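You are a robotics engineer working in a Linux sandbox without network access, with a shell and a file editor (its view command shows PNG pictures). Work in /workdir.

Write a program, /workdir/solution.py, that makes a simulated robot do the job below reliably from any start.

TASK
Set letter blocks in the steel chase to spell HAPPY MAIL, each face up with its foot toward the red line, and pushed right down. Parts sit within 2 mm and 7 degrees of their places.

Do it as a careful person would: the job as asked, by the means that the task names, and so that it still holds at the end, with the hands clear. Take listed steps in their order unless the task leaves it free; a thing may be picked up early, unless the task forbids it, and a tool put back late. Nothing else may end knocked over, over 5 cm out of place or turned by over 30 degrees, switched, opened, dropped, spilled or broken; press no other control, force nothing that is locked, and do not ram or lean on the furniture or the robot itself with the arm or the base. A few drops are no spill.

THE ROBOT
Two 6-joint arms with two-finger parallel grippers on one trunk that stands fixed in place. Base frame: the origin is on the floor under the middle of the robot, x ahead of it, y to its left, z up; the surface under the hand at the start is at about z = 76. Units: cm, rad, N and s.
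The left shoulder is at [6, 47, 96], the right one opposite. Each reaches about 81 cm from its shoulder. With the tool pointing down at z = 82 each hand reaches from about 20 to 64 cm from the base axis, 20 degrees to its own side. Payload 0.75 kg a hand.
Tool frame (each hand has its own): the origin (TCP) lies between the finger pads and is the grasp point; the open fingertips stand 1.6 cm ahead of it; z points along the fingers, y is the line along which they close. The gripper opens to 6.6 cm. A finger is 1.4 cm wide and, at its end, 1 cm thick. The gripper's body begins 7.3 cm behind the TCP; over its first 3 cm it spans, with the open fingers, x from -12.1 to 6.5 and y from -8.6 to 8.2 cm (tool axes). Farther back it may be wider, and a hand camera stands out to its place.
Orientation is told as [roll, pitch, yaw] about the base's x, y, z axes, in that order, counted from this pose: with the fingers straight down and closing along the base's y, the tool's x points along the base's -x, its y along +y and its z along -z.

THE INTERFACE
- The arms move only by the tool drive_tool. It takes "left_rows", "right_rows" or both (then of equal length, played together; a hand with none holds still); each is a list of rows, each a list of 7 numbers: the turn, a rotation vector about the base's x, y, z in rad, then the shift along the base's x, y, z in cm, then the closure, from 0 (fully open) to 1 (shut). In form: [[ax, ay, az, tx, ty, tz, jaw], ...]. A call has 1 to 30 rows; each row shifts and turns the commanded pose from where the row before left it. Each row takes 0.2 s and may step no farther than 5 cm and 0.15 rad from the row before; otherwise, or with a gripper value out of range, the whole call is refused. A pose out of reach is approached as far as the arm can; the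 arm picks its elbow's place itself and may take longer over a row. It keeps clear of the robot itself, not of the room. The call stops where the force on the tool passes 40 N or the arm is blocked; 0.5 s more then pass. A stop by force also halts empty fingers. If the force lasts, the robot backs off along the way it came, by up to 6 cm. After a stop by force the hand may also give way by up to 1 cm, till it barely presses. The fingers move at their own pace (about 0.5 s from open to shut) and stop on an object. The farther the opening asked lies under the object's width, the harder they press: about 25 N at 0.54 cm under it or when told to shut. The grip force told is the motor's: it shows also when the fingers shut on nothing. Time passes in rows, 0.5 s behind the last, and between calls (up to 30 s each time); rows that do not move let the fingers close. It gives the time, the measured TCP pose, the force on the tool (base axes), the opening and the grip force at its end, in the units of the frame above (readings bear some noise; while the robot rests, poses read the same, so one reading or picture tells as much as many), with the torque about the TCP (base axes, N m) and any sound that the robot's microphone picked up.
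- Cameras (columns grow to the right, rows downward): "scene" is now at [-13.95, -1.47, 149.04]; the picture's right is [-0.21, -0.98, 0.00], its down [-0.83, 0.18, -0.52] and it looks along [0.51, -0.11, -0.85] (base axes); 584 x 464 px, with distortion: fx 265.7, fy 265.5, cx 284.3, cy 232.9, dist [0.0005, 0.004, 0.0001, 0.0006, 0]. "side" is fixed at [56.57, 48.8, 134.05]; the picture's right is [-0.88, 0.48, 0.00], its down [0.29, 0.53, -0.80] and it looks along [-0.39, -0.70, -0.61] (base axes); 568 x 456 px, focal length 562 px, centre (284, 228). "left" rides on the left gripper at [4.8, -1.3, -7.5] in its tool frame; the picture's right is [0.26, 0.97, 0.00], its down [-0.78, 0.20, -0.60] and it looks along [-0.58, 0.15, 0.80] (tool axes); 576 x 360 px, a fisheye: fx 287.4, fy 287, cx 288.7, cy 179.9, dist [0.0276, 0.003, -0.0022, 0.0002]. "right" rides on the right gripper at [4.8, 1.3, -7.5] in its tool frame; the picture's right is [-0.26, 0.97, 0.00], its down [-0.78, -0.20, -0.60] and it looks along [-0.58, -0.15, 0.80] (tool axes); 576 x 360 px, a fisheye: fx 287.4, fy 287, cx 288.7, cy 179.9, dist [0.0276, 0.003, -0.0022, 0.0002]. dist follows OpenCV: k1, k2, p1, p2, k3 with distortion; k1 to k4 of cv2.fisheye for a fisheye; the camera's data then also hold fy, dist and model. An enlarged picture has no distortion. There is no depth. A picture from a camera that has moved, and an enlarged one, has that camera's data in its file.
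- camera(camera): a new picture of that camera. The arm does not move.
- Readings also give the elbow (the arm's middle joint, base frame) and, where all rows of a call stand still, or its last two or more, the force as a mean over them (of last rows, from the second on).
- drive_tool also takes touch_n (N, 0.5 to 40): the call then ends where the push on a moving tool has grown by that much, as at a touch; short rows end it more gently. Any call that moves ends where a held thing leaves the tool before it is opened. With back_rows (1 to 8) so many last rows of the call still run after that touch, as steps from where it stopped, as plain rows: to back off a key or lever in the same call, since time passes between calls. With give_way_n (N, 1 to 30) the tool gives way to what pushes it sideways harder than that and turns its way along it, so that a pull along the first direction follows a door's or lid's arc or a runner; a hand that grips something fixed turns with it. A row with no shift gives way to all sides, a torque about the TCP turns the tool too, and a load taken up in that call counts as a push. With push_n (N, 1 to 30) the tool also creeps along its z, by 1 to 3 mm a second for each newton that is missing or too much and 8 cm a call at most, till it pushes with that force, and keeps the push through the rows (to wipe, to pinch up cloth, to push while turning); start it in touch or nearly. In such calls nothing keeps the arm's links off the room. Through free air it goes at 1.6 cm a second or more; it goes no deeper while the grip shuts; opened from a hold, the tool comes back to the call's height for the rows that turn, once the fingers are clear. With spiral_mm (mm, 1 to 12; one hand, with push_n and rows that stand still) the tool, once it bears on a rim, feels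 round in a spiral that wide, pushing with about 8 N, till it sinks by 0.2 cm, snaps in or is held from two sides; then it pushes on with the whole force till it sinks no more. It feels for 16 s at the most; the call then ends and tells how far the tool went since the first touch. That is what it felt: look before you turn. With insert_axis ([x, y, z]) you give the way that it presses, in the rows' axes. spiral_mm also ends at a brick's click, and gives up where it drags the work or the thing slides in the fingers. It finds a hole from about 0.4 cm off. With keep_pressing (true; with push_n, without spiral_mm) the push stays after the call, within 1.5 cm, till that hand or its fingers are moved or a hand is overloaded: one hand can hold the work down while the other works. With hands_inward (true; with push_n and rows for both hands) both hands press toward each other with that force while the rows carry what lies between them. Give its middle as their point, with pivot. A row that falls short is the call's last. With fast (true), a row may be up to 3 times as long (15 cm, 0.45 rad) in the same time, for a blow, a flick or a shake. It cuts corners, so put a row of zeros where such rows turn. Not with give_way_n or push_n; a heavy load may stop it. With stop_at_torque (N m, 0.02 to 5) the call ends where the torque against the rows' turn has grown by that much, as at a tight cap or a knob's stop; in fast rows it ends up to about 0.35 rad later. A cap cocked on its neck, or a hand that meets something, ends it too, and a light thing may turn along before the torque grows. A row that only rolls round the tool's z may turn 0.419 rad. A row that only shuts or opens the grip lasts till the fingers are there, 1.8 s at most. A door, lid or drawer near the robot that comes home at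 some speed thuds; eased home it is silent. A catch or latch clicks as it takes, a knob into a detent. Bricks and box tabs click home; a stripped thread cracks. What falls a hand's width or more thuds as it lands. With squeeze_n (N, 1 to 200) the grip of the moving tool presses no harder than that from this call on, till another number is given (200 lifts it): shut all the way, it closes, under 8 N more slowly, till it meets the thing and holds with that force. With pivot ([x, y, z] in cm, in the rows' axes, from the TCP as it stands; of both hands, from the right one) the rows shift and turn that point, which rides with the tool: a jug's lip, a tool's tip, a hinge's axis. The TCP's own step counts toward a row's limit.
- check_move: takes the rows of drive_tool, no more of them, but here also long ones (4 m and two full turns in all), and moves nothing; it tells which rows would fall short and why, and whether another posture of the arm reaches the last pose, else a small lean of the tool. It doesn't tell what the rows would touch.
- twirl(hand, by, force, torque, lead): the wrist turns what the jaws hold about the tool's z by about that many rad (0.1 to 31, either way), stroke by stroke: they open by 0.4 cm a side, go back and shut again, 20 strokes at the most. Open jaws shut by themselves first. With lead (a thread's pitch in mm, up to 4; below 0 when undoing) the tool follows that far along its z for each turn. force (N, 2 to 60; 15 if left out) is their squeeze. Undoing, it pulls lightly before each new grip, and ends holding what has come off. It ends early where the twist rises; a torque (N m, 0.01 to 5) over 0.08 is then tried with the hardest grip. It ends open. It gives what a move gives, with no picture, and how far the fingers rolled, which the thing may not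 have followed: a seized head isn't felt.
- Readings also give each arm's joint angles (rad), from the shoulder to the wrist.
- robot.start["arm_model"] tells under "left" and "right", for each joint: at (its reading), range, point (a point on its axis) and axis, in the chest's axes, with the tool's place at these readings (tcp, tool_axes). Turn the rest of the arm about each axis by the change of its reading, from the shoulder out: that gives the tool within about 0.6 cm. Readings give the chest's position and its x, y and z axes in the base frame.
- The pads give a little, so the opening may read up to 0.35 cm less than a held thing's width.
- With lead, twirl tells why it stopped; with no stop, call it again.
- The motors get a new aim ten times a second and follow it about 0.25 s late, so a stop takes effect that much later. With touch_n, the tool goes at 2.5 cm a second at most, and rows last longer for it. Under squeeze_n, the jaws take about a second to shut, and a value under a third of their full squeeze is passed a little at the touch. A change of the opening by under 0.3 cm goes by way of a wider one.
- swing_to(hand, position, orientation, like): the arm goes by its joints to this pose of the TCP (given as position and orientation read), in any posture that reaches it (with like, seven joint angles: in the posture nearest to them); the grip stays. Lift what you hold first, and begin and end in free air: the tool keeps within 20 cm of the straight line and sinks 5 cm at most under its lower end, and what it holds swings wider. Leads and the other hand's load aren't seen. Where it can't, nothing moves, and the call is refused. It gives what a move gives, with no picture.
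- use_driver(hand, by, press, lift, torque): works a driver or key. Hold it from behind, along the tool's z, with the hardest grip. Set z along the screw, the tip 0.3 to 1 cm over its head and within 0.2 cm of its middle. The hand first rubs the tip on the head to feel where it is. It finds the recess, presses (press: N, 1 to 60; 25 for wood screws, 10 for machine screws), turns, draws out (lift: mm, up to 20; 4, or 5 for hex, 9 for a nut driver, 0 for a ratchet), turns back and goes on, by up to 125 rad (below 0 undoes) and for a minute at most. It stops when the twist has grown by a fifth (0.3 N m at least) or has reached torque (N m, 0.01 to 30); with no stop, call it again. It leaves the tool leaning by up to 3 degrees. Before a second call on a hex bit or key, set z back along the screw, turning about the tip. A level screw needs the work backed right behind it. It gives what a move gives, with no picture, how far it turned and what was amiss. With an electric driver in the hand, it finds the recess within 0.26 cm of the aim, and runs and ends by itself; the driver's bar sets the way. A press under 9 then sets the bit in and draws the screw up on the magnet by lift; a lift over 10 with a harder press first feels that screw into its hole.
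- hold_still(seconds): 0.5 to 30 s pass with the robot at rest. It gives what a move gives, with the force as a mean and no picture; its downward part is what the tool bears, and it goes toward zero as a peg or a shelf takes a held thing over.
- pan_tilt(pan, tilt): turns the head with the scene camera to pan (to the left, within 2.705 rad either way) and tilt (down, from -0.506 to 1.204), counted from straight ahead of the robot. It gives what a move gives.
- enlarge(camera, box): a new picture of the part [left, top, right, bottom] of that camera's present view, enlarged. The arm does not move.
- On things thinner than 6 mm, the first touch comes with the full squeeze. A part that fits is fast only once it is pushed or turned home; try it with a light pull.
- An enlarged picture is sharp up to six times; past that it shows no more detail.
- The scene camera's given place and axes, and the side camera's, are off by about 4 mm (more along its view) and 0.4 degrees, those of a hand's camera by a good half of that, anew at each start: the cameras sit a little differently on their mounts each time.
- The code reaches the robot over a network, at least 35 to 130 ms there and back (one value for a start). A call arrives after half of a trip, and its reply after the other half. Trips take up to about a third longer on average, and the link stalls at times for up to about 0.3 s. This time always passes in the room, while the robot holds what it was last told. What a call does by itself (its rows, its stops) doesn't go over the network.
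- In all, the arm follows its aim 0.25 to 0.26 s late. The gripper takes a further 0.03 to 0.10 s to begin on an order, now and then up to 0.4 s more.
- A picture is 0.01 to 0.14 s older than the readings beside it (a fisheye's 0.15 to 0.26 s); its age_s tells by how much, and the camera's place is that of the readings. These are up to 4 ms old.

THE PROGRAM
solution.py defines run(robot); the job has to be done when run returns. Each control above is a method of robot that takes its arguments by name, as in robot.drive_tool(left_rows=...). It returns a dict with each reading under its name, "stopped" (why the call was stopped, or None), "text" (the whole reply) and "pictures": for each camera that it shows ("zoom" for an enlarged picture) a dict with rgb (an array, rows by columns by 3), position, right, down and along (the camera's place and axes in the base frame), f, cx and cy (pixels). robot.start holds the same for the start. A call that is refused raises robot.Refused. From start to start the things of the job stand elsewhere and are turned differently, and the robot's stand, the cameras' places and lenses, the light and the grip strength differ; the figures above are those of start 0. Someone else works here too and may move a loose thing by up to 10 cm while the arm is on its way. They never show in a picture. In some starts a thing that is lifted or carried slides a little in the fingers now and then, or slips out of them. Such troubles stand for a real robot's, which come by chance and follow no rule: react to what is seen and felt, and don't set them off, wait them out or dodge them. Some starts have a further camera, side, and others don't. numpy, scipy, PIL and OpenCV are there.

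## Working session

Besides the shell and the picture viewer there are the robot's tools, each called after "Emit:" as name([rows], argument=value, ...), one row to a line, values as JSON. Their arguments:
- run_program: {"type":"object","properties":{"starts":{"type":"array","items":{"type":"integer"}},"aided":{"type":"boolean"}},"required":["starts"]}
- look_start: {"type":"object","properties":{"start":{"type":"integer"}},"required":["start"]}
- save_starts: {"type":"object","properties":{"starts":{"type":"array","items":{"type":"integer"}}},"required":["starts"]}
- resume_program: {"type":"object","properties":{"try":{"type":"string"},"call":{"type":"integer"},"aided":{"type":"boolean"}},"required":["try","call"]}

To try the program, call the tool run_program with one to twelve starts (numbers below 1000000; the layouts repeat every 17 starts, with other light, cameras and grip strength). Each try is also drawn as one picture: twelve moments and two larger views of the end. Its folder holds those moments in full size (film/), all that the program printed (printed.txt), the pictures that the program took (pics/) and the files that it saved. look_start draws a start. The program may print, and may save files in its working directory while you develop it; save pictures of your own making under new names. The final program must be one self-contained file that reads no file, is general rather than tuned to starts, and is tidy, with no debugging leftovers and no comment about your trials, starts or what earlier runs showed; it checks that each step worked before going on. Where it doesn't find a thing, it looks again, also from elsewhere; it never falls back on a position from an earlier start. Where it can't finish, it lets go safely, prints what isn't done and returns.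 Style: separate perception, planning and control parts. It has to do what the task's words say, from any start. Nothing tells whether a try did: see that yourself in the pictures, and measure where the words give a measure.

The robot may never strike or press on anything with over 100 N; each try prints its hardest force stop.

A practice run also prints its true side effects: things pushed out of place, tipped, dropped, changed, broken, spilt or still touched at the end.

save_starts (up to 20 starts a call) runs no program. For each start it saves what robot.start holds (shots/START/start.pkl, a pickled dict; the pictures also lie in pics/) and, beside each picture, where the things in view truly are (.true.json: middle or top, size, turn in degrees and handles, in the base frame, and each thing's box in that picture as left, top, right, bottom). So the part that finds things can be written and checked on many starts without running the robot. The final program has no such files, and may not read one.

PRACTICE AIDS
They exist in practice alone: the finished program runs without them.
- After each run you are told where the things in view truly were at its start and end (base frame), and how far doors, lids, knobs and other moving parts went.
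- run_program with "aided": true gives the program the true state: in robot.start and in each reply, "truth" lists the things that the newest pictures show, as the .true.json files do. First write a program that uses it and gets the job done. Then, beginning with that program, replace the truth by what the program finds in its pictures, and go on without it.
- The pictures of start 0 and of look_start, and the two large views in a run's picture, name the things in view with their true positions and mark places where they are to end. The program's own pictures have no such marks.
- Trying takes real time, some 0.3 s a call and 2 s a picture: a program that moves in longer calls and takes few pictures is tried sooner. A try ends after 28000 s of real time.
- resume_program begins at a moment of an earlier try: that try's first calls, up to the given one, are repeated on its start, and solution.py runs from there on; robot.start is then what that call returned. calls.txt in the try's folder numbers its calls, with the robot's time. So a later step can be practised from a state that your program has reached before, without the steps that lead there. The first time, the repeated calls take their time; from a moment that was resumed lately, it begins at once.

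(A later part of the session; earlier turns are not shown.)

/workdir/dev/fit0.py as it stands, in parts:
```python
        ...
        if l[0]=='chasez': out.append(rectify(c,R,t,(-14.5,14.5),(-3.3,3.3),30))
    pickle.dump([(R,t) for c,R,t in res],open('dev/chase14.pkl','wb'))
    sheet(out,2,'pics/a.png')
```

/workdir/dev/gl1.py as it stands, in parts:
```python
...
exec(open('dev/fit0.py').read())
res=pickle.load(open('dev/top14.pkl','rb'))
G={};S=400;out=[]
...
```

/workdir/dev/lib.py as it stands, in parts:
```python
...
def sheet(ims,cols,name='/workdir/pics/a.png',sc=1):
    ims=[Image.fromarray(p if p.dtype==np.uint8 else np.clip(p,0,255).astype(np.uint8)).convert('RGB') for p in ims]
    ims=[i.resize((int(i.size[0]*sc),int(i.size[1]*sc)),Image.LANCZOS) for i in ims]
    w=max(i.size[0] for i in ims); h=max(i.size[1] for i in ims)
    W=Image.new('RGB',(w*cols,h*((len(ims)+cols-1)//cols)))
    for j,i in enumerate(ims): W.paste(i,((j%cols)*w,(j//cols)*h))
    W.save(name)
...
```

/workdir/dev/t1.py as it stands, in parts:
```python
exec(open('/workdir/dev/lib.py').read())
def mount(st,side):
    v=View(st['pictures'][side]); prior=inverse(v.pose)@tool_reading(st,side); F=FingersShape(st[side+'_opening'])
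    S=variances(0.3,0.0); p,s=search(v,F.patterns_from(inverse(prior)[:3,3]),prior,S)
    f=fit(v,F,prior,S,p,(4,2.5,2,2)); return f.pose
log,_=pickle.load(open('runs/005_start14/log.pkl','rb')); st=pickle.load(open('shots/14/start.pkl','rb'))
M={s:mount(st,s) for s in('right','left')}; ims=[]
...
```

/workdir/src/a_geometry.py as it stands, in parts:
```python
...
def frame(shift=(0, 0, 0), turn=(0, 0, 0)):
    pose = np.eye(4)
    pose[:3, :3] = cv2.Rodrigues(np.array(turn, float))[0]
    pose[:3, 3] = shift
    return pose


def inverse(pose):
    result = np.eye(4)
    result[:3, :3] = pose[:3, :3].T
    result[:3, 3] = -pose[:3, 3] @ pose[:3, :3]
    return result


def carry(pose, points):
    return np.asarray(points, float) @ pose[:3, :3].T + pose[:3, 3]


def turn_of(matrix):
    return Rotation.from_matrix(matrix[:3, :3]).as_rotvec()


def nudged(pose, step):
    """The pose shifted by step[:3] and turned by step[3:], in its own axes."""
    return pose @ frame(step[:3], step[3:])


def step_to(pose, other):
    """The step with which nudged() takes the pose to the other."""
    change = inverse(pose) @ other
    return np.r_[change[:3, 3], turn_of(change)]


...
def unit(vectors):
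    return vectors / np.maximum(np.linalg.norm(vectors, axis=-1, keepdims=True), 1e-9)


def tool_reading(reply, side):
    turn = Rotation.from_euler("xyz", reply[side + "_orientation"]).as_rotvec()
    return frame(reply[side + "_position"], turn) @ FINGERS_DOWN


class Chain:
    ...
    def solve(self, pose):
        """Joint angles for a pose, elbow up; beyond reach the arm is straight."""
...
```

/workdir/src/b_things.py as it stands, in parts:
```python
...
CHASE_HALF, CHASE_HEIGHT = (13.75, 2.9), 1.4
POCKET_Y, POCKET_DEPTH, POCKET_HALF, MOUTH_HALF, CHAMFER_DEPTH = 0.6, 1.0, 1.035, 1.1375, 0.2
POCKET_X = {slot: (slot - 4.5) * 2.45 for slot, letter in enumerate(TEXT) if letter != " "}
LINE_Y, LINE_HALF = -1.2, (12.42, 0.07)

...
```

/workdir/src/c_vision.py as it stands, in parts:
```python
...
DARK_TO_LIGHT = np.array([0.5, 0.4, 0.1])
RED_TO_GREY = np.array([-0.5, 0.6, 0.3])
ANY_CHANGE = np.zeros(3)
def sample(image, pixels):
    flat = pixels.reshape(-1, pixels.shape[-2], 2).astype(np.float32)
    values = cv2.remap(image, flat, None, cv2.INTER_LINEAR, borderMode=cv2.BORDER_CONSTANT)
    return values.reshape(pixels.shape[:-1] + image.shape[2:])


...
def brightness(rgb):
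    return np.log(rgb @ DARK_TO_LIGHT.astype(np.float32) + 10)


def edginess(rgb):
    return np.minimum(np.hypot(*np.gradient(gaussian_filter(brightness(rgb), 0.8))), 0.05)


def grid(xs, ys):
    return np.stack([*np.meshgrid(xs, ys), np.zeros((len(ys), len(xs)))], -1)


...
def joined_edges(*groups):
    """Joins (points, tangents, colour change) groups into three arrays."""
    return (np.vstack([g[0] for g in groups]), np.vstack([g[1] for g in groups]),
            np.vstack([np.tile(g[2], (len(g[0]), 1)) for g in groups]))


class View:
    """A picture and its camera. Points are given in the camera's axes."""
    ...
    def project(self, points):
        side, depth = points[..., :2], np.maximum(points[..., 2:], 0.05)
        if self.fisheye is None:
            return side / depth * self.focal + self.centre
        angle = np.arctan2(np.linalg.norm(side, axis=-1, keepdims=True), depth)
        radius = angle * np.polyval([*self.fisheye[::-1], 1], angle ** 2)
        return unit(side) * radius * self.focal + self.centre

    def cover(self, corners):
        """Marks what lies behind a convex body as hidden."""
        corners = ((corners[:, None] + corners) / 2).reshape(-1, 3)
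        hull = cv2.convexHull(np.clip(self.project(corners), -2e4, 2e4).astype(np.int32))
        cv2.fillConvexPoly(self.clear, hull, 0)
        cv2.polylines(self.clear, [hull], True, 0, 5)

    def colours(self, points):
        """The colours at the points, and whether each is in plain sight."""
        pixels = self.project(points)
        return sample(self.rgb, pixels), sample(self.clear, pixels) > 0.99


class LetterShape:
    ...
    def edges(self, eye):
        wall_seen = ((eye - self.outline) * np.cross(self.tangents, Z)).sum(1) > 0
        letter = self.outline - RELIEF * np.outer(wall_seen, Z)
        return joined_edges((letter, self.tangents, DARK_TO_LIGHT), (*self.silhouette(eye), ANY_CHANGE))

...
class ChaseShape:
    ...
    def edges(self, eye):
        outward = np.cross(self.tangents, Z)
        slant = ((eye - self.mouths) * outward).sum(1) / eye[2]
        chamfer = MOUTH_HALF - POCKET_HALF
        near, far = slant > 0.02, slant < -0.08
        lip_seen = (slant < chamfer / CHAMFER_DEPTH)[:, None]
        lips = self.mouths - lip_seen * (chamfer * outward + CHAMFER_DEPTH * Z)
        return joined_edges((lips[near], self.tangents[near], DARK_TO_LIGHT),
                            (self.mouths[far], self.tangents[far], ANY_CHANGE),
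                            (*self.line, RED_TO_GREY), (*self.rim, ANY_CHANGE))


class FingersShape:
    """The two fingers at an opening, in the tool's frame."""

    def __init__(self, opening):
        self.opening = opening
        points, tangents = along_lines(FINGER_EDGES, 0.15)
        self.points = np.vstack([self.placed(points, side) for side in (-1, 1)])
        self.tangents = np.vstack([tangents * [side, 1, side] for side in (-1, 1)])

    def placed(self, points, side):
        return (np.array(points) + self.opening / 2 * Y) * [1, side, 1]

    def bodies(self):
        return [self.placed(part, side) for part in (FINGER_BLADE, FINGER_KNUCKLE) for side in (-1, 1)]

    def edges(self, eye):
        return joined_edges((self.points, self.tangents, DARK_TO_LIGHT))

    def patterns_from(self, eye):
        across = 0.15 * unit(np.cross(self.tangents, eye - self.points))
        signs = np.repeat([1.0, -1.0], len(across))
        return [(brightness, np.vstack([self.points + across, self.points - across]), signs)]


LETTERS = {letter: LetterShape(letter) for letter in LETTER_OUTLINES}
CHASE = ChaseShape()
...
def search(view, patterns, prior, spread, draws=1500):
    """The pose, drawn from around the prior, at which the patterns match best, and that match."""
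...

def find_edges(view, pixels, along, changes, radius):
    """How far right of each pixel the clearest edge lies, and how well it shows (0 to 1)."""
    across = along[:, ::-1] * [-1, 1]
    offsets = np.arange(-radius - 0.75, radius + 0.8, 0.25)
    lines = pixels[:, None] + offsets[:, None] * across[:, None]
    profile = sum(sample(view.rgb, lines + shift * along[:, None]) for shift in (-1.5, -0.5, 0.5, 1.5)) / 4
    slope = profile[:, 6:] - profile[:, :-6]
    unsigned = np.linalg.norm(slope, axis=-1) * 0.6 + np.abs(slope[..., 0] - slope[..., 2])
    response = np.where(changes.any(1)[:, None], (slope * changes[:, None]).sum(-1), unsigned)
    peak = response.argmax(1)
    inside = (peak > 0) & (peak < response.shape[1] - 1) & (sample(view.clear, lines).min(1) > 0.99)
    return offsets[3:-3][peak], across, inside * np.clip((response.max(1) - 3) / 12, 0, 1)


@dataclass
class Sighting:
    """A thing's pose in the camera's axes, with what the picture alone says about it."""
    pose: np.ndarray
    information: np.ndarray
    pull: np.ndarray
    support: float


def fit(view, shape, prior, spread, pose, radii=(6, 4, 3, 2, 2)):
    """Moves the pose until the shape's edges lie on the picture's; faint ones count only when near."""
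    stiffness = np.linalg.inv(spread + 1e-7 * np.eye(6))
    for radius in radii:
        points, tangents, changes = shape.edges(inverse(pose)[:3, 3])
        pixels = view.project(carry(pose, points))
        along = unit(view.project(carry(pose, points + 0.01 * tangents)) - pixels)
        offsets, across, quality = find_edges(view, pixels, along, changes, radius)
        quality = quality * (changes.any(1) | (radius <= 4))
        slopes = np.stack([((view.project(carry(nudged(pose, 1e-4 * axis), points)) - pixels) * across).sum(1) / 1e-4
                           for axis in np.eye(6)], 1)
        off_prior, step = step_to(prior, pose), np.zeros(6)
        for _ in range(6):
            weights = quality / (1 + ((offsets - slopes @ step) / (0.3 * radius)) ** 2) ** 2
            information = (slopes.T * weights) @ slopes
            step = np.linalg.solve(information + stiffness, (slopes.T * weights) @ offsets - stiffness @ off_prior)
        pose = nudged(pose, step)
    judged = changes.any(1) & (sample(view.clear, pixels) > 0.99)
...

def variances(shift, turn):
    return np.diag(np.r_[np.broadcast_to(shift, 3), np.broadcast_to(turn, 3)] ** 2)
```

```bash
cd /workdir; cat > dev/t2.py <<'E'
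exec(open('/workdir/dev/lib.py').read())
def mount(st,side):
    v=View(st['pictures'][side]); prior=inverse(v.pose)@tool_reading(st,side); F=FingersShape(st[side+'_opening'])
    S=variances(0.3,0.0); p,s=search(v,F.patterns_from(inverse(prior)[:3,3]),prior,S)
    f=fit(v,F,prior,S,p,(4,2.5,2,2)); return f.pose
log,_=pickle.load(open('runs/005_start14/log.pkl','rb')); st=pickle.load(open('shots/14/start.pkl','rb'))
M={s:mount(st,s) for s in('right','left')}; ims=[]
W=frame((29.2,-9,77.4),-np.pi/2*Z); old=pickle.load(open('dev/chase14.pkl','rb'))
res=[]
for i,l in enumerate([l for l in log if l[0].startswith('chase')]):
    v=View(l[3])
    for b in FingersShape(6.6).bodies(): v.cover(carry(M['right'],b))
    prior=inverse(v.pose)@W
    c=(inverse(W)@tool_reading(l[2],'right')); A=np.eye(6); A[:3,3:]=np.cross(c[:3,3]+6*Z,np.eye(3)).T
    S=A@variances(0.7,0.05)@A.T
    if l[0]=='chase': p=frame(old[i][1],turn_of(old[i][0]))
    f=fit(v,CHASE,prior,S,p,(3,3,2,2,2,2)); p=f.pose; res.append(p)
    true=W@inverse(f.pose)@M['right']; rd=tool_reading(l[2],'right')
    print(l[0],'%.2f'%(f.support),true[:3,3]-rd[:3,3],np.degrees(turn_of(true@inverse(rd))))
    if i in(5,11,13,17):
        G=grid(np.arange(-3,5,1/55)+{5:0,11:-2,13:8,17:8}[i],np.arange(3.2,-3.2,-1/55)); im=v.colours(carry(p,G))[0]; im=255*(im/255)**.7
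        P,T,C=CHASE.edges(inverse(p)[:3,3]); e=inverse(p)[:3,3]; P=P+(e-P)*(-P[:,2:]/(e[2]-P[:,2:]))
        for q,c in zip(P,C):
            x,y=int(round((q[0]-G[0,0,0])*55)),int(round((3.2-q[1])*55))
            if 0<=x<im.shape[1] and 0<=y<im.shape[0]: im[y,x]=(0,255,0) if c.any() else (255,0,255)
        ims.append(im)
pickle.dump(res,open('dev/chase14b.pkl','wb'))
sheet(ims,2,sc=1.7)
E
python3 dev/t2.py
```

```text
chase 0.96 [-0.295  0.825 -0.07 ] [ 0.02  -3.676  1.59 ]
chasez 0.94 [-0.285  0.725 -0.119] [ 0.343 -3.497  1.633]
chase 0.98 [-0.169  0.729 -0.115] [-0.048 -3.275  2.192]
chasez 0.75 [-0.183  0.711 -0.13 ] [ 0.034 -3.245  2.213]
chase 1.00 [-0.187  0.758 -0.168] [ 0.39  -2.649  1.939]
chasez 0.66 [-0.276  0.738 -0.15 ] [ 0.557 -3.162  1.973]
chase 1.00 [-0.317  0.814 -0.131] [ 0.539 -3.163  1.622]
chasez 0.68 [-0.341  0.781 -0.133] [ 0.643 -3.209  1.622]
chase 0.94 [-0.228  0.783 -0.093] [ 0.551 -2.001  1.595]
chasez 0.84 [-0.237  0.779 -0.109] [ 0.493 -2.246  1.584]
chase 1.00 [-0.202  0.711 -0.101] [ 0.369 -2.01   2.024]
chasez 0.88 [-0.173  0.749 -0.121] [ 0.031 -1.763  2.03 ]
chase 0.91 [-0.06   0.644 -0.077] [ 0.642 -1.512  2.209]
chasez 0.96 [-0.056  0.658 -0.088] [ 0.082 -1.639  2.209]
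chase 0.94 [-0.02   0.596 -0.1  ] [ 0.631 -1.583  2.375]
chasez 0.84 [-0.004  0.667 -0.088] [-0.303 -1.532  2.381]
chase 0.88 [ 0.161  0.682 -0.   ] [ 0.172 -0.814  1.998]
chasez 0.84 [ 0.105  0.662 -0.042] [ 0.187 -1.36   2.004]
chase 1.00 [-0.124  0.719 -0.133] [ 0.446 -2.239  1.85 ]
chasez 0.79 [ 0.035  0.723 -0.11 ] [ 0.512 -1.531  1.796]
```

View /workdir/pics/a.png

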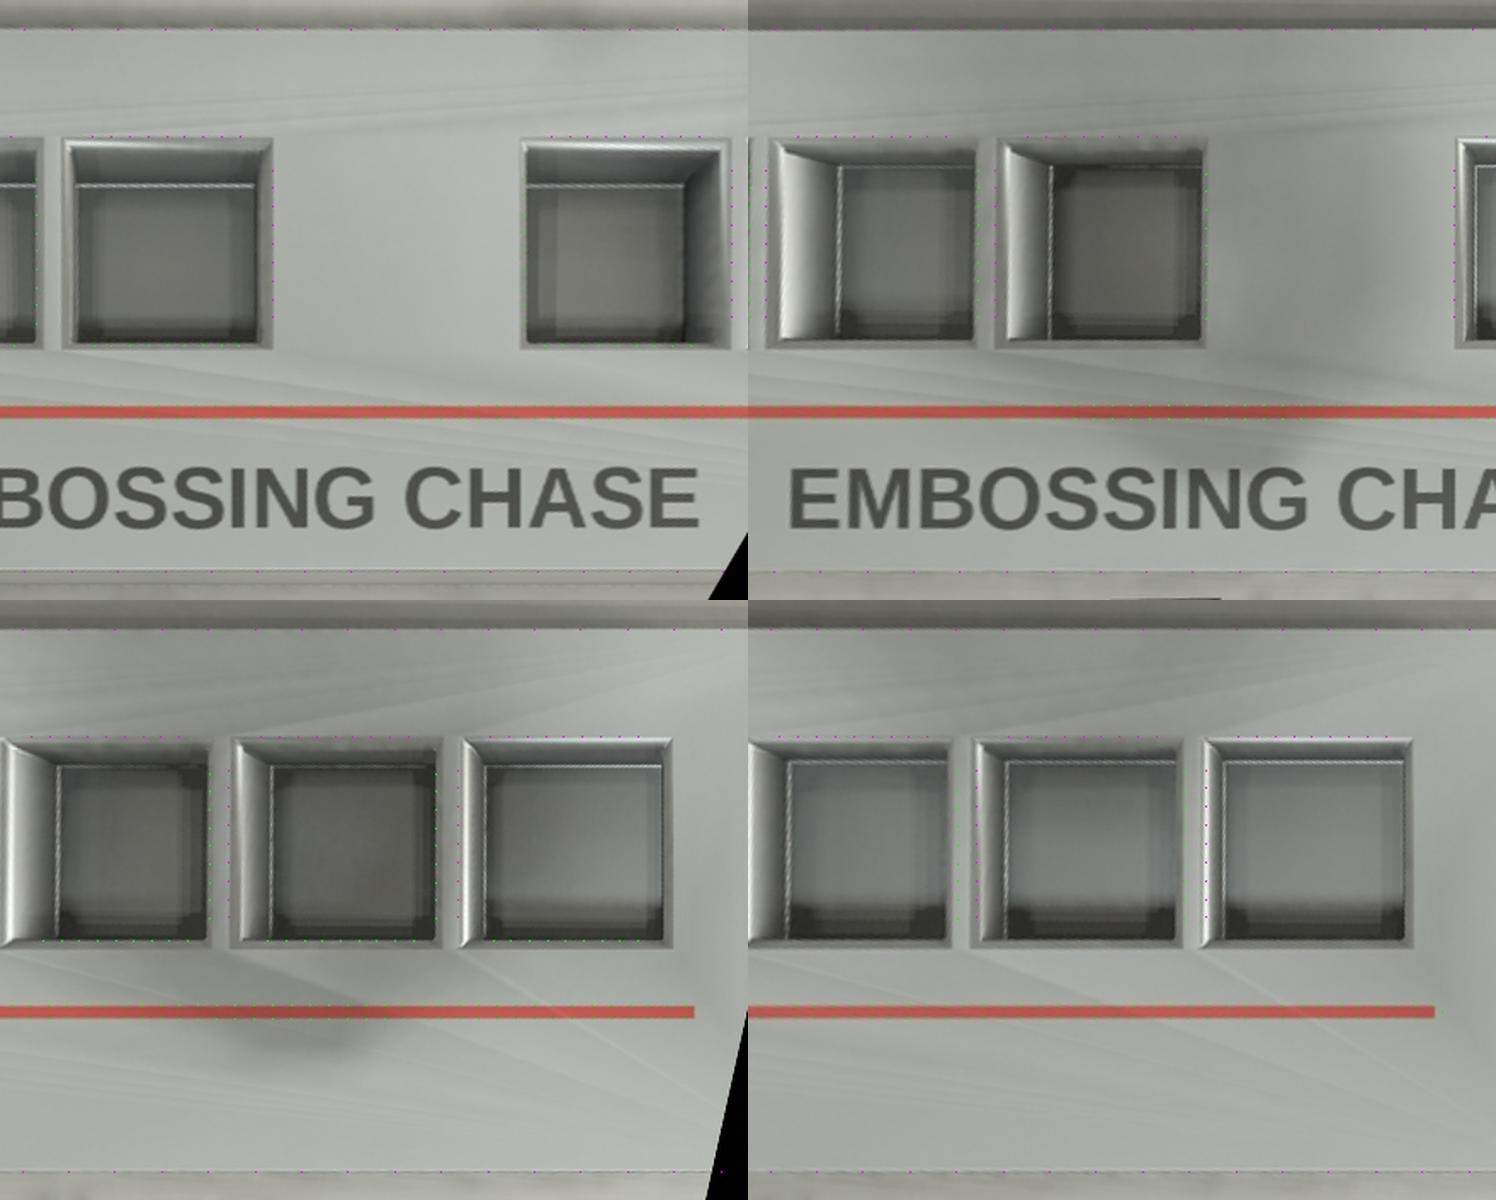

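```bash
cd /workdir; cat > dev/t3.py <<'E'
exec(open('/workdir/dev/lib.py').read())
log,_=pickle.load(open('runs/005_start14/log.pkl','rb')); res=pickle.load(open('dev/chase14b.pkl','rb'))
rows=[]; ss=np.arange(0.7,1.3,0.005); LL=[]
for i,l in enumerate([l for l in log if l[0].startswith('chase')]):
    if i%2==0: continue
    v=View(l[3]); p=res[i]; e=inverse(p)[:3,3]
    for x in POCKET_X.values():
        c=np.array([x,POCKET_Y,0])
        for k,n in enumerate((X,-X,Y,-Y)):
            P=c+ss[None,:,None]*n+np.linspace(-.5,.5,15)[:,None,None]*np.cross(Z,n)
            col,ok=v.colours(carry(p,P)); u=v.project(carry(p,P))
            if not ok.all() or u[...,1].max()>290 and (u[...,0].max()>440 or u[...,1].max()>380): continue
            pf=col.mean((0,2)); rows.append((k,(e-c-n)@n/e[2],pf))
    s2=np.arange(-1.4,-1.0,.005); G=grid(e[0]+np.linspace(-3,0,30),s2); col,ok=v.colours(carry(p,G)); r=(col@RED_TO_GREY).mean(1); d=np.gradient(gaussian_filter(r,1))
    print('line',s2[d.argmin()].round(3),s2[d.argmax()].round(3),end='; ')
print()
rows.sort(key=lambda r:r[1]); 
for grp in((0,1),(2,),(3,)):
    R=[r for r in rows if r[0] in grp]; im=np.array([r[2] for r in R]); 
    for lo in np.arange(-.1,.9,.1):
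        S=[ss[np.gradient(gaussian_filter(r[2],1)).argmax()] for r in R if lo<=r[1]<lo+.1]
        if S: print(grp,'slant %.2f'%(lo+.05),len(S),'step %.3f +- %.3f'%(np.median(S),np.std(S)),'model %.3f'%min(1.1375,1.035+.2*(lo+.05)))
    LL.append(cv2.resize(np.clip(im*1.6,0,255).astype(np.uint8),(480,600),interpolation=cv2.INTER_NEAREST)); LL[-1][::8,int((1.035-.7)*800)]=255; LL[-1][::8,int((1.1375-.7)*800)]=255
    print(grp,R[0][1],R[len(R)//2][1],R[-1][1])
sheet(LL,3)
E
python3 dev/t3.py
```

```text
line -1.275 -1.135; line -1.27 -1.135; line -1.265 -1.135; line -1.265 -1.135; line -1.27 -1.135; line -1.27 -1.135; line -1.265 -1.135; line -1.235 -1.13; line -1.265 -1.13; line -1.27 -1.135; 
(0, 1) slant -0.05 12 step 1.133 +- 0.060 model 1.025
(0, 1) slant 0.05 4 step 1.070 +- 0.017 model 1.045
(0, 1) slant 0.15 8 step 1.090 +- 0.081 model 1.065
(0, 1) slant 0.25 6 step 1.070 +- 0.021 model 1.085
(0, 1) slant 0.35 10 step 1.068 +- 0.021 model 1.105
(0, 1) slant 0.45 1 step 1.075 +- 0.000 model 1.125
(0, 1) slant 0.55 2 step 1.088 +- 0.007 model 1.137
(0, 1) -0.518114947468923 -0.02334205181121629 0.5148767205605497
(2,) slant 0.15 5 step 1.115 +- 0.011 model 1.065
(2,) -0.500835369834374 -0.2131236650589613 0.1631011865147829
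(3,) slant 0.05 10 step 1.035 +- 0.002 model 1.045
(3,) slant 0.25 6 step 1.055 +- 0.000 model 1.085
(3,) slant 0.35 12 step 1.065 +- 0.000 model 1.105
(3,) -0.2867386539176539 0.2175039754824519 0.3359636028262551
```

View /workdir/pics/a.png

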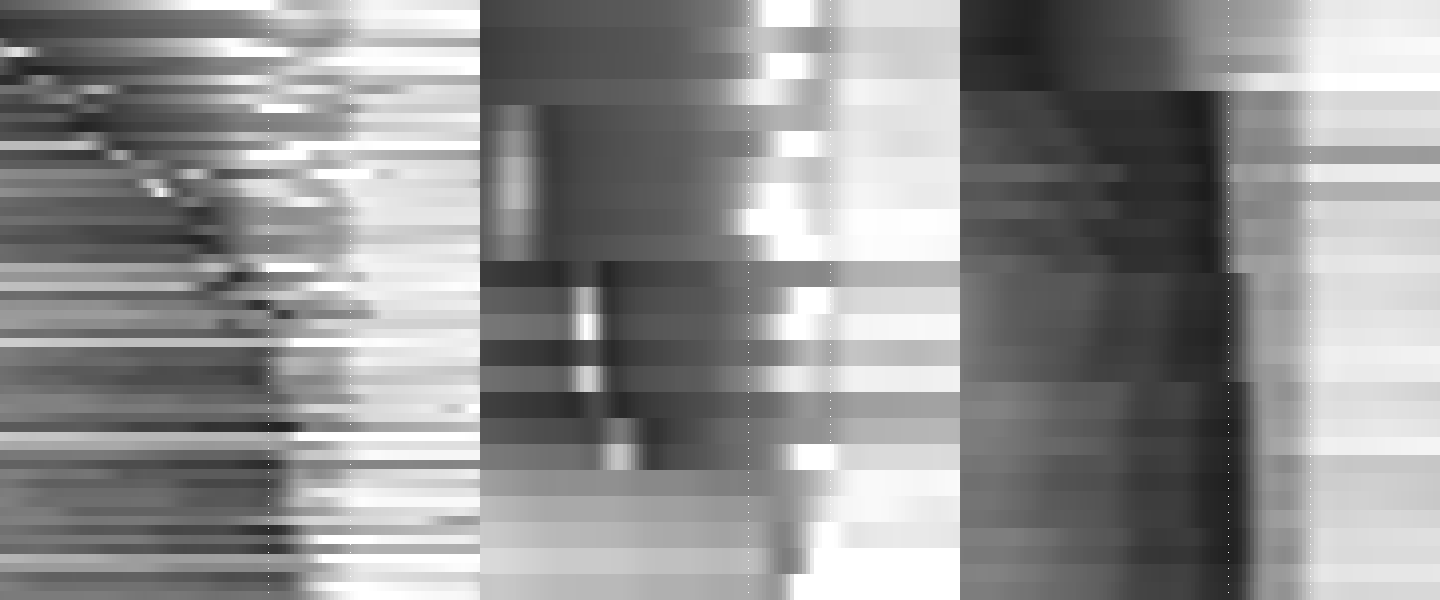

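```bash
cd /workdir; sed -i 's/= 0.6, 1.0, 1.035, 1.1375, 0.2/= 0.6, 1.0, 1.03, 1.13, 0.1/; s/(12.42, 0.07)/(12.42, 0.067)/' src/b_things.py
python3 - <<'E'
s=open('/workdir/src/c_vision.py').read()
s=s.replace("near, far = slant > 0.02, slant < -0.08","near, far = slant > 0.02, slant < 0")
open('/workdir/src/c_vision.py','w').write(s)
E
python3 dev/t2.py | awk 'NR%2==0'; cat > dev/t3.py <<'E'
exec(open('/workdir/dev/lib.py').read())
def mount(st,side):
    v=View(st['pictures'][side]); prior=inverse(v.pose)@tool_reading(st,side); F=FingersShape(st[side+'_opening'])
    S=variances(0.3,0.0); p,s=search(v,F.patterns_from(inverse(prior)[:3,3]),prior,S)
    f=fit(v,F,prior,S,p,(4,2.5,2,2)); return f.pose
log,_=pickle.load(open('runs/005_start14/log.pkl','rb')); st=pickle.load(open('shots/14/start.pkl','rb'))
M=mount(st,'right'); res=pickle.load(open('dev/chase14b.pkl','rb')); rng=np.random.default_rng(1)
for i,l in enumerate([l for l in log if l[0].startswith('chase')]):
    v=View(l[3])
    for b in FingersShape(6.6).bodies(): v.cover(carry(M,b))
    c=inverse(res[i])@M; A=np.eye(6); A[:3,3:]=np.cross(c[:3,3]*[1,1,0],np.eye(3)).T
    z=l[0]=='chasez'; S=A@(variances(0.15,0.012) if z else variances(0.6,0.045))@A.T; E=[]
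    for k in range(6):
        prior=nudged(res[i],np.linalg.cholesky(S)@rng.normal(size=6))
        p,s=search(v,CHASE.patterns,prior,S,500 if z else 3000); f=fit(v,CHASE,prior,S,p,(12,8,5,3,3,2,2) if z else (5,5,4,3,2,2))
        d=np.linalg.solve(A,step_to(res[i],f.pose)); E.append('%.2f/%.1f/%.2f'%(np.linalg.norm(d[:3]),np.degrees(np.linalg.norm(d[3:])),f.support))
    print(l[0],*E)
E
python3 dev/t3.py
```

```text
chasez 0.99 [-0.272  0.766 -0.105] [ 0.133 -3.408  1.596]
chasez 0.99 [-0.19   0.719 -0.141] [-0.04  -3.363  2.181]
chasez 0.99 [-0.287  0.766 -0.156] [ 0.349 -3.287  1.932]
chasez 1.00 [-0.35   0.779 -0.138] [ 0.665 -3.316  1.64 ]
chasez 0.99 [-0.316  0.797 -0.15 ] [ 0.503 -3.045  1.604]
chasez 0.94 [-0.186  0.749 -0.125] [ 0.059 -1.943  2.041]
chasez 0.99 [-0.055  0.694 -0.102] [-0.092 -1.618  2.229]
chasez 0.70 [-0.025  0.672 -0.082] [ 0.266 -1.815  2.345]
chasez 0.87 [ 0.091  0.706 -0.044] [ 0.04  -1.453  2.012]
chasez 0.77 [-0.03   0.709 -0.08 ] [ 0.449 -1.986  1.808]
chase 0.01/0.6/0.96 0.01/0.3/0.96 0.01/0.2/0.96 0.01/0.4/0.96 0.01/0.4/0.96 0.01/0.1/0.96
chasez 0.00/0.1/0.99 0.00/0.1/0.99 0.00/0.3/0.99 0.00/0.1/0.99 0.00/0.3/0.99 0.00/0.1/0.99
chase 0.04/4.2/0.97 0.05/4.4/0.96 0.04/4.4/0.97 0.04/4.5/0.97 0.04/4.4/0.96 0.04/4.4/0.97
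chasez 0.00/0.0/0.99 0.00/0.1/0.99 0.01/0.1/0.99 0.00/0.1/0.99 0.00/0.1/0.99 0.03/0.4/0.99
chase 0.00/0.1/1.00 0.00/0.1/1.00 0.00/0.1/1.00 0.00/0.1/1.00 0.00/0.1/1.00 0.00/0.2/1.00
chasez 0.01/0.4/1.00 0.00/0.1/1.00 0.02/0.3/0.99 0.00/0.1/0.99 0.00/0.2/0.99 0.01/0.1/0.99
chase 0.04/4.4/0.99 0.03/4.3/0.99 0.03/4.2/0.99 0.03/4.2/1.00 0.05/4.6/0.99 0.03/4.2/1.00
chasez 0.00/0.2/1.00 0.00/0.1/0.99 0.00/0.1/1.00 0.01/0.3/0.99 0.00/0.1/0.99 0.00/0.0/0.99
chase 0.08/0.8/0.90 0.08/1.2/0.91 0.09/1.4/0.98 0.08/0.5/0.89 0.08/0.7/0.93 0.08/1.2/0.94
chasez 0.00/0.1/0.99 0.02/0.6/0.99 0.01/0.1/0.99 0.00/0.0/0.99 0.02/0.7/0.99 0.02/0.4/1.00
chase 0.31/0.3/0.95 0.32/0.2/0.95 0.32/0.4/0.95 0.25/0.9/0.79 0.31/0.3/0.95 0.13/0.3/0.82
chasez 0.38/2.1/0.84 0.56/0.2/0.83 0.50/1.4/0.84 0.02/0.3/0.99 0.31/0.3/0.83 0.02/0.2/1.00
chase 0.28/0.4/0.94 0.00/0.3/0.88 0.28/0.4/0.96 0.28/0.4/0.94 0.00/0.1/0.88 0.00/0.1/0.90
chasez 0.30/0.3/0.93 0.30/0.1/0.93 0.30/1.3/0.93 0.30/0.3/0.93 0.30/0.1/0.93 0.30/0.4/0.95
chase 0.00/0.0/0.91 0.02/0.5/0.91 0.02/0.8/0.91 0.43/5.3/0.81 0.02/0.5/0.92 0.26/0.4/0.93
chasez 0.09/1.0/0.82 0.07/1.2/0.80 0.20/0.5/0.84 0.21/0.5/0.81 0.19/0.9/0.84 0.07/0.1/0.88
chase 0.03/0.3/0.85 0.04/0.5/0.86 0.21/1.7/0.83 0.03/0.1/0.87 0.03/0.3/0.85 0.04/0.6/0.83
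chasez 0.22/0.2/0.90 0.22/0.2/0.91 0.22/0.8/0.91 0.22/0.3/0.90 0.22/0.2/0.91 0.05/0.7/0.87
chase 0.05/7.2/0.95 0.02/6.6/0.95 0.03/4.8/0.94 0.02/5.7/0.95 0.05/2.7/0.99 0.03/5.8/0.95
chasez 0.01/0.2/0.77 0.01/0.1/0.77 0.03/0.6/0.77 0.01/0.1/0.77 0.00/0.2/0.77 0.00/0.0/0.77
```

```bash
cd /workdir; python3 - <<'E'
s=open('/workdir/src/c_vision.py').read()
a=s.index('def find_edges('); b=s.index('def variances(')
s=s[:a]+'''def find_edges(view, pixels, along, changes, radius):
    """The clearest edges near each pixel: how far to its right they lie, and how well they show (0 to 1)."""
    offsets = np.arange(-radius - 1, radius + 1.1, 0.25)
    lines = pixels[:, None] + offsets[:, None] * along[:, None, ::-1] * [-1, 1]
    smooth = cv2.GaussianBlur(view.rgb, (0, 0), 0.6)
    profile = sum(sample(smooth, lines + shift * along[:, None]) for shift in (-2, -1, 0, 1, 2)) / 5
    slope = profile[:, 6:] - profile[:, :-6]
    unsigned = np.linalg.norm(slope, axis=-1) * 0.6 + np.abs(slope[..., 0] - slope[..., 2])
    response = np.where(changes.any(1)[:, None], (slope * changes[:, None]).sum(-1), unsigned)
    strength = np.maximum(response[:, 1:-1] - 2, 0) * (sample(view.clear, lines[:, 4:-4]) > 0.99)
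    strength *= (response[:, 1:-1] >= response[:, :-2]) & (response[:, 1:-1] > response[:, 2:])
    peaks = np.argsort(-strength, 1)[:, :2 + int(radius / 4)]
    strength = np.take_along_axis(strength, peaks, 1)
    return offsets[4:-4][peaks], strength / (strength + 10)


@dataclass
class Sighting:
    """A thing's pose in the camera's axes, with what the picture alone says about it."""
    pose: np.ndarray
    information: np.ndarray
    pull: np.ndarray
    support: float


def fit(view, shape, prior, spread, pose, slack=0.15):
    """Lays the shape's edges on the picture's, from many first guesses within about the slack of the pose."""
    rng = np.random.default_rng(0)
    stiffness = np.linalg.inv(spread + 1e-7 * np.eye(6))
    distance = min(np.linalg.norm(pose[:3, 3]), 14.0)
    for radius, tries in ((max(4, round(slack * view.focal[0] / distance)), 80), (3, 8), (2, 1)):
        points, tangents, changes = shape.edges(inverse(pose)[:3, 3])
        pixels = view.project(carry(pose, points))
        shown = sample(view.clear, pixels) > 0.99
        if shown.sum() < 12:
            return Sighting(pose, np.zeros((6, 6)), np.zeros(6), 0.0)
        points, tangents, changes, pixels = points[shown], tangents[shown], changes[shown], pixels[shown]
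        along = unit(view.project(carry(pose, points + 0.01 * tangents)) - pixels)
        offsets, quality = find_edges(view, pixels, along, changes, radius)
        moved = np.stack([view.project(carry(nudged(pose, 1e-4 * axis), points)) - pixels for axis in np.eye(6)], 1)
        slopes = (moved * along[:, None, ::-1] * [-1, 1]).sum(-1) / 1e-4
        leeway = np.linalg.inv(stiffness + slopes.T @ slopes / len(slopes) / (0.35 * radius) ** 2)
        steps = rng.normal(size=(tries, 6)) @ np.linalg.cholesky(leeway).T
        steps[0] = 0
        off_prior = step_to(prior, pose)
        for blur in np.geomspace(min(2.5, radius / 2), 0.7, 10):
            matches = quality * np.exp(-0.5 * ((offsets - (steps @ slopes.T)[..., None]) / blur) ** 2)
            totals = matches.sum(-1) + 0.25
            information = (slopes.T * (1 - 0.25 / totals)[:, None]) @ slopes / (2 * blur ** 2)
            pulls = ((matches * offsets).sum(-1) / totals) @ slopes / (2 * blur ** 2) - stiffness @ off_prior
            steps = np.linalg.solve(information + stiffness, pulls[..., None])[..., 0]
        best = np.argmax(np.log(totals).sum(1) - ((steps + off_prior) @ stiffness * (steps + off_prior)).sum(1))
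        pose = nudged(pose, steps[best])
    found = matches[best].sum(-1)[changes.any(1)] > 0.1
    return Sighting(pose, information[best], (information[best] + stiffness) @ step_to(prior, pose),
                    found.sum() / max(len(found), 25))


'''+s[b:]
s=s.replace('''def edginess(rgb):
    return np.minimum(np.hypot(*np.gradient(gaussian_filter(brightness(rgb), 0.8))), 0.05)


''','')
open('/workdir/src/c_vision.py','w').write(s)
E
sed -i 's/,p,(4,2.5,2,2))/,p,.1)/; s/,p,(3,3,2,2,2,2))/,p,.15)/' dev/t2.py dev/t3.py; sed -i 's/,p,(12,8,5,3,3,2,2) if z else (5,5,4,3,2,2))/,p,.45)/' dev/t3.py; python3 dev/t2.py; time python3 dev/t3.py
```

```text
chase 1.00 [-0.496  0.798 -0.027] [ 0.128 -4.762  1.609]
chasez 1.00 [-0.303  0.763 -0.105] [ 0.154 -3.567  1.599]
chase 0.99 [-0.206  0.717 -0.109] [ 0.03  -3.784  2.193]
chasez 0.99 [-0.187  0.719 -0.138] [-0.04  -3.309  2.18 ]
chase 1.00 [-0.262  0.758 -0.132] [ 0.346 -3.428  1.928]
chasez 1.00 [-0.278  0.761 -0.16 ] [ 0.378 -3.195  1.932]
chase 1.00 [-0.349  0.806 -0.094] [ 0.539 -3.47   1.633]
chasez 0.99 [-0.343  0.775 -0.147] [ 0.674 -3.254  1.64 ]
chase 0.95 [-0.226  0.891  0.035] [-0.485 -2.058  1.664]
chasez 1.00 [-0.292  0.805 -0.161] [ 0.445 -2.803  1.6  ]
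chase 0.99 [-0.209  0.748 -0.109] [ 0.275 -2.154  1.997]
chasez 1.00 [-0.191  0.739 -0.116] [ 0.08  -2.046  2.036]
chase 0.97 [-0.072  0.711 -0.05 ] [-0.12  -1.741  2.216]
chasez 0.99 [-0.116  0.69  -0.136] [ 0.058 -2.508  2.221]
chase 0.96 [-0.041  0.661 -0.054] [ 0.06  -1.931  2.363]
chasez 0.99 [-0.05   0.652 -0.116] [-0.057 -2.14   2.352]
chase 1.00 [0.054 0.667 0.018] [-0.117 -1.641  2.057]
chasez 0.95 [-0.001  0.68  -0.074] [-0.278 -2.107  2.005]
chase 1.00 [-0.507  0.723 -0.069] [ 0.293 -4.753  1.883]
chasez 0.88 [-0.244  0.92  -0.375] [ 0.151 -2.768  1.906]
chase 0.01/0.6/1.00 0.00/0.3/1.00 0.00/0.4/1.00 0.00/0.4/1.00 0.00/0.4/1.00 0.00/0.1/1.00
chasez 0.00/0.1/1.00 0.00/0.0/1.00 0.00/0.1/1.00 0.00/0.1/1.00 0.00/0.1/1.00 0.00/0.1/1.00
chase 0.00/0.1/0.99 0.00/0.1/0.99 0.00/0.1/0.98 0.00/0.2/0.98 0.00/0.0/0.98 0.00/0.1/0.99
chasez 0.00/0.1/0.99 0.00/0.1/0.99 0.00/0.1/0.99 0.00/0.0/0.99 0.00/0.1/0.99 0.01/0.2/1.00
chase 0.00/0.2/1.00 0.00/0.2/1.00 0.00/0.2/1.00 0.00/0.1/1.00 0.00/0.2/1.00 0.00/0.3/1.00
chasez 0.01/0.3/1.00 0.00/0.0/1.00 0.01/0.3/1.00 0.00/0.2/1.00 0.01/0.2/1.00 0.01/0.1/1.00
chase 0.01/0.4/1.00 0.01/0.5/1.00 0.00/0.3/1.00 0.00/0.1/1.00 0.01/0.9/1.00 0.00/0.3/1.00
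chasez 0.00/0.1/0.99 0.00/0.1/0.99 0.00/0.0/0.99 0.01/0.3/1.00 0.00/0.1/0.99 0.00/0.0/0.99
chase 0.03/0.4/1.00 0.03/0.6/1.00 0.03/0.8/1.00 0.01/0.2/0.99 0.01/0.4/0.99 0.01/0.6/1.00
chasez 0.00/0.1/1.00 0.01/0.3/1.00 0.00/0.1/1.00 0.00/0.0/1.00 0.01/0.4/1.00 0.01/0.3/1.00
chase 0.00/0.2/0.98 0.00/0.0/0.98 0.01/0.4/0.98 0.00/0.0/0.98 0.00/0.1/0.98 0.28/0.9/0.95
chasez 0.00/0.0/1.00 0.00/0.1/1.00 0.00/0.1/1.00 0.00/0.1/1.00 0.00/0.1/1.00 0.00/0.0/1.00
chase 0.01/0.3/0.97 0.00/0.3/0.97 0.01/0.1/0.97 0.01/0.3/0.97 0.00/0.1/0.97 0.00/0.1/0.97
chasez 0.01/0.4/0.99 0.00/0.0/0.99 0.01/0.2/0.99 0.01/0.4/0.99 0.01/0.3/0.99 0.01/0.4/0.99
chase 0.01/0.4/0.99 0.01/0.5/0.97 0.01/0.4/0.96 0.01/0.3/0.97 0.01/0.3/0.97 0.00/0.1/0.99
chasez 0.00/0.0/0.99 0.00/0.1/0.99 0.01/0.1/0.99 0.01/0.1/0.99 0.01/0.3/0.99 0.00/0.1/0.99
chase 0.00/0.1/1.00 0.00/0.0/1.00 0.01/0.3/0.99 0.03/1.4/1.00 0.01/0.1/1.00 0.01/0.3/1.00
chasez 0.00/0.2/0.95 0.07/0.3/0.98 0.01/0.8/0.96 0.00/0.1/0.95 0.07/0.3/0.98 0.02/0.5/0.96
chase 0.01/0.5/1.00 0.01/0.6/1.00 0.01/0.5/1.00 0.01/0.5/1.00 0.01/0.4/1.00 0.01/0.4/1.00
chasez 0.00/0.5/0.88 0.00/0.0/0.88 0.00/0.5/0.89 0.00/0.2/0.89 0.00/0.3/0.88 0.00/0.2/0.89
real	1m41.890s
user	1m42.442s
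sys	0m4.578s
```

```bash
cd /workdir; python3 - <<'E'
s=open('/workdir/src/c_vision.py').read()
a=s.index("        chamfer = MOUTH_HALF - POCKET_HALF"); b=s.index("class FingersShape")
s=s[:a]+'''        near = (slant > 0.02) & (slant < 0.7)
        lips = self.mouths - (MOUTH_HALF - POCKET_HALF) * (outward + Z)
        return joined_edges((lips[near], self.tangents[near], DARK_TO_LIGHT), (self.mouths, self.tangents, ANY_CHANGE),
                            (*self.line, RED_TO_GREY), (*self.rim, ANY_CHANGE))


'''+s[b:]
open('/workdir/src/c_vision.py','w').write(s)
s=open('/workdir/src/b_things.py').read()
s=s.replace("POCKET_Y, POCKET_DEPTH, POCKET_HALF, MOUTH_HALF, CHAMFER_DEPTH = 0.6, 1.0, 1.03, 1.13, 0.1","POCKET_Y, POCKET_DEPTH, POCKET_HALF, MOUTH_HALF = 0.6, 1.0, 1.03, 1.13")
open('/workdir/src/b_things.py','w').write(s)
E
python3 dev/t2.py | awk 'NR%2==0'; cat > dev/gl2.py <<'E'
exec(open('/workdir/dev/lib.py').read())
top=pickle.load(open('dev/top14.pkl','rb')); ims=[]
for L,pic,R,t in top:
    v=View(pic); p=frame(t,turn_of(R)); S=variances((.1,.1,.3),(.01,.01,.03))
    f=fit(v,LETTERS[L],p,S,p,.1); print(L,'%.2f'%f.support,step_to(p,f.pose),inverse(f.pose)[:3,3])
    G=grid(np.arange(-1.2,1.2,1/125),np.arange(1.2,-1.2,-1/125)); im=255*(v.colours(carry(f.pose,G))[0]/255)**.7
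    P,T,C=LETTERS[L].edges(inverse(f.pose)[:3,3]); e=inverse(f.pose)[:3,3]; P=P+(e-P)*(-P[:,2:]/(e[2]-P[:,2:]))
    for q,c in zip(P,C):
        x,y=int(round((q[0]+1.2)*125)),int(round((1.2-q[1])*125))
        if 0<=x<im.shape[1] and 0<=y<im.shape[0]: im[y,x]=(0,255,0) if c.any() else (255,0,255)
    ims.append(im)
sheet(ims,5,sc=1.05)
E
python3 dev/gl2.py
```

```text
chasez 1.00 [-0.317  0.749 -0.111] [ 0.222 -3.648  1.607]
chasez 0.99 [-0.183  0.716 -0.133] [-0.016 -3.242  2.194]
chasez 1.00 [-0.277  0.757 -0.161] [ 0.426 -3.199  1.943]
chasez 0.99 [-0.345  0.769 -0.151] [ 0.731 -3.291  1.657]
chasez 1.00 [-0.283  0.809 -0.162] [ 0.405 -2.715  1.603]
chasez 0.98 [-0.249  0.752 -0.172] [ 0.246 -3.031  2.032]
chasez 0.99 [-0.117  0.69  -0.142] [ 0.05  -2.535  2.219]
chasez 0.99 [-0.06   0.654 -0.12 ] [-0.085 -2.271  2.349]
chasez 0.96 [-0.021  0.652 -0.099] [-0.13  -2.271  2.002]
chasez 0.78 [ 0.009  0.735 -0.084] [ 0.361 -1.746  1.837]
M 0.74 [-0.001  0.004  0.044 -0.     0.011  0.001] [-0.018 -1.687 12.527]
T 0.95 [ 0.024  0.003 -0.023  0.001  0.002  0.002] [-1.168 -0.687 12.395]
A 0.81 [-0.001  0.002 -0.026 -0.007 -0.005  0.003] [ 1.02  -1.024 12.045]
P 0.88 [-0.015  0.03  -0.092  0.004 -0.004  0.   ] [ 1.066 -1.232 12.465]
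R 0.86 [ 0.003  0.004  0.044  0.001 -0.005 -0.   ] [-0.61  -1.083 12.335]
E 0.79 [ 0.01   0.     0.     0.005 -0.007 -0.008] [-1.104 -0.666 10.962]
Y 0.97 [ 0.008  0.008 -0.007  0.001 -0.014  0.002] [-0.591 -1.135 12.29 ]
H 0.96 [ 0.003 -0.011  0.148 -0.003  0.013 -0.   ] [ 0.257 -1.448 11.84 ]
S 0.70 [-0.002  0.004 -0.035 -0.007  0.007 -0.004] [-0.712 -1.092 12.033]
P 0.78 [ 0.    -0.007  0.057  0.002  0.002  0.002] [-1.001  0.908 10.214]
I 1.00 [ 0.006  0.003  0.025 -0.004 -0.007 -0.   ] [ 0.39  -0.032 13.042]
O 0.72 [-0.001  0.003  0.054 -0.006  0.001  0.002] [-0.084 -0.156 11.026]
A 0.85 [-0.013  0.002  0.12  -0.005  0.006 -0.001] [ 0.125 -0.231 10.647]
L 0.95 [-0.007 -0.002  0.009  0.005 -0.007  0.002] [ 0.046  0.097 11.243]
```

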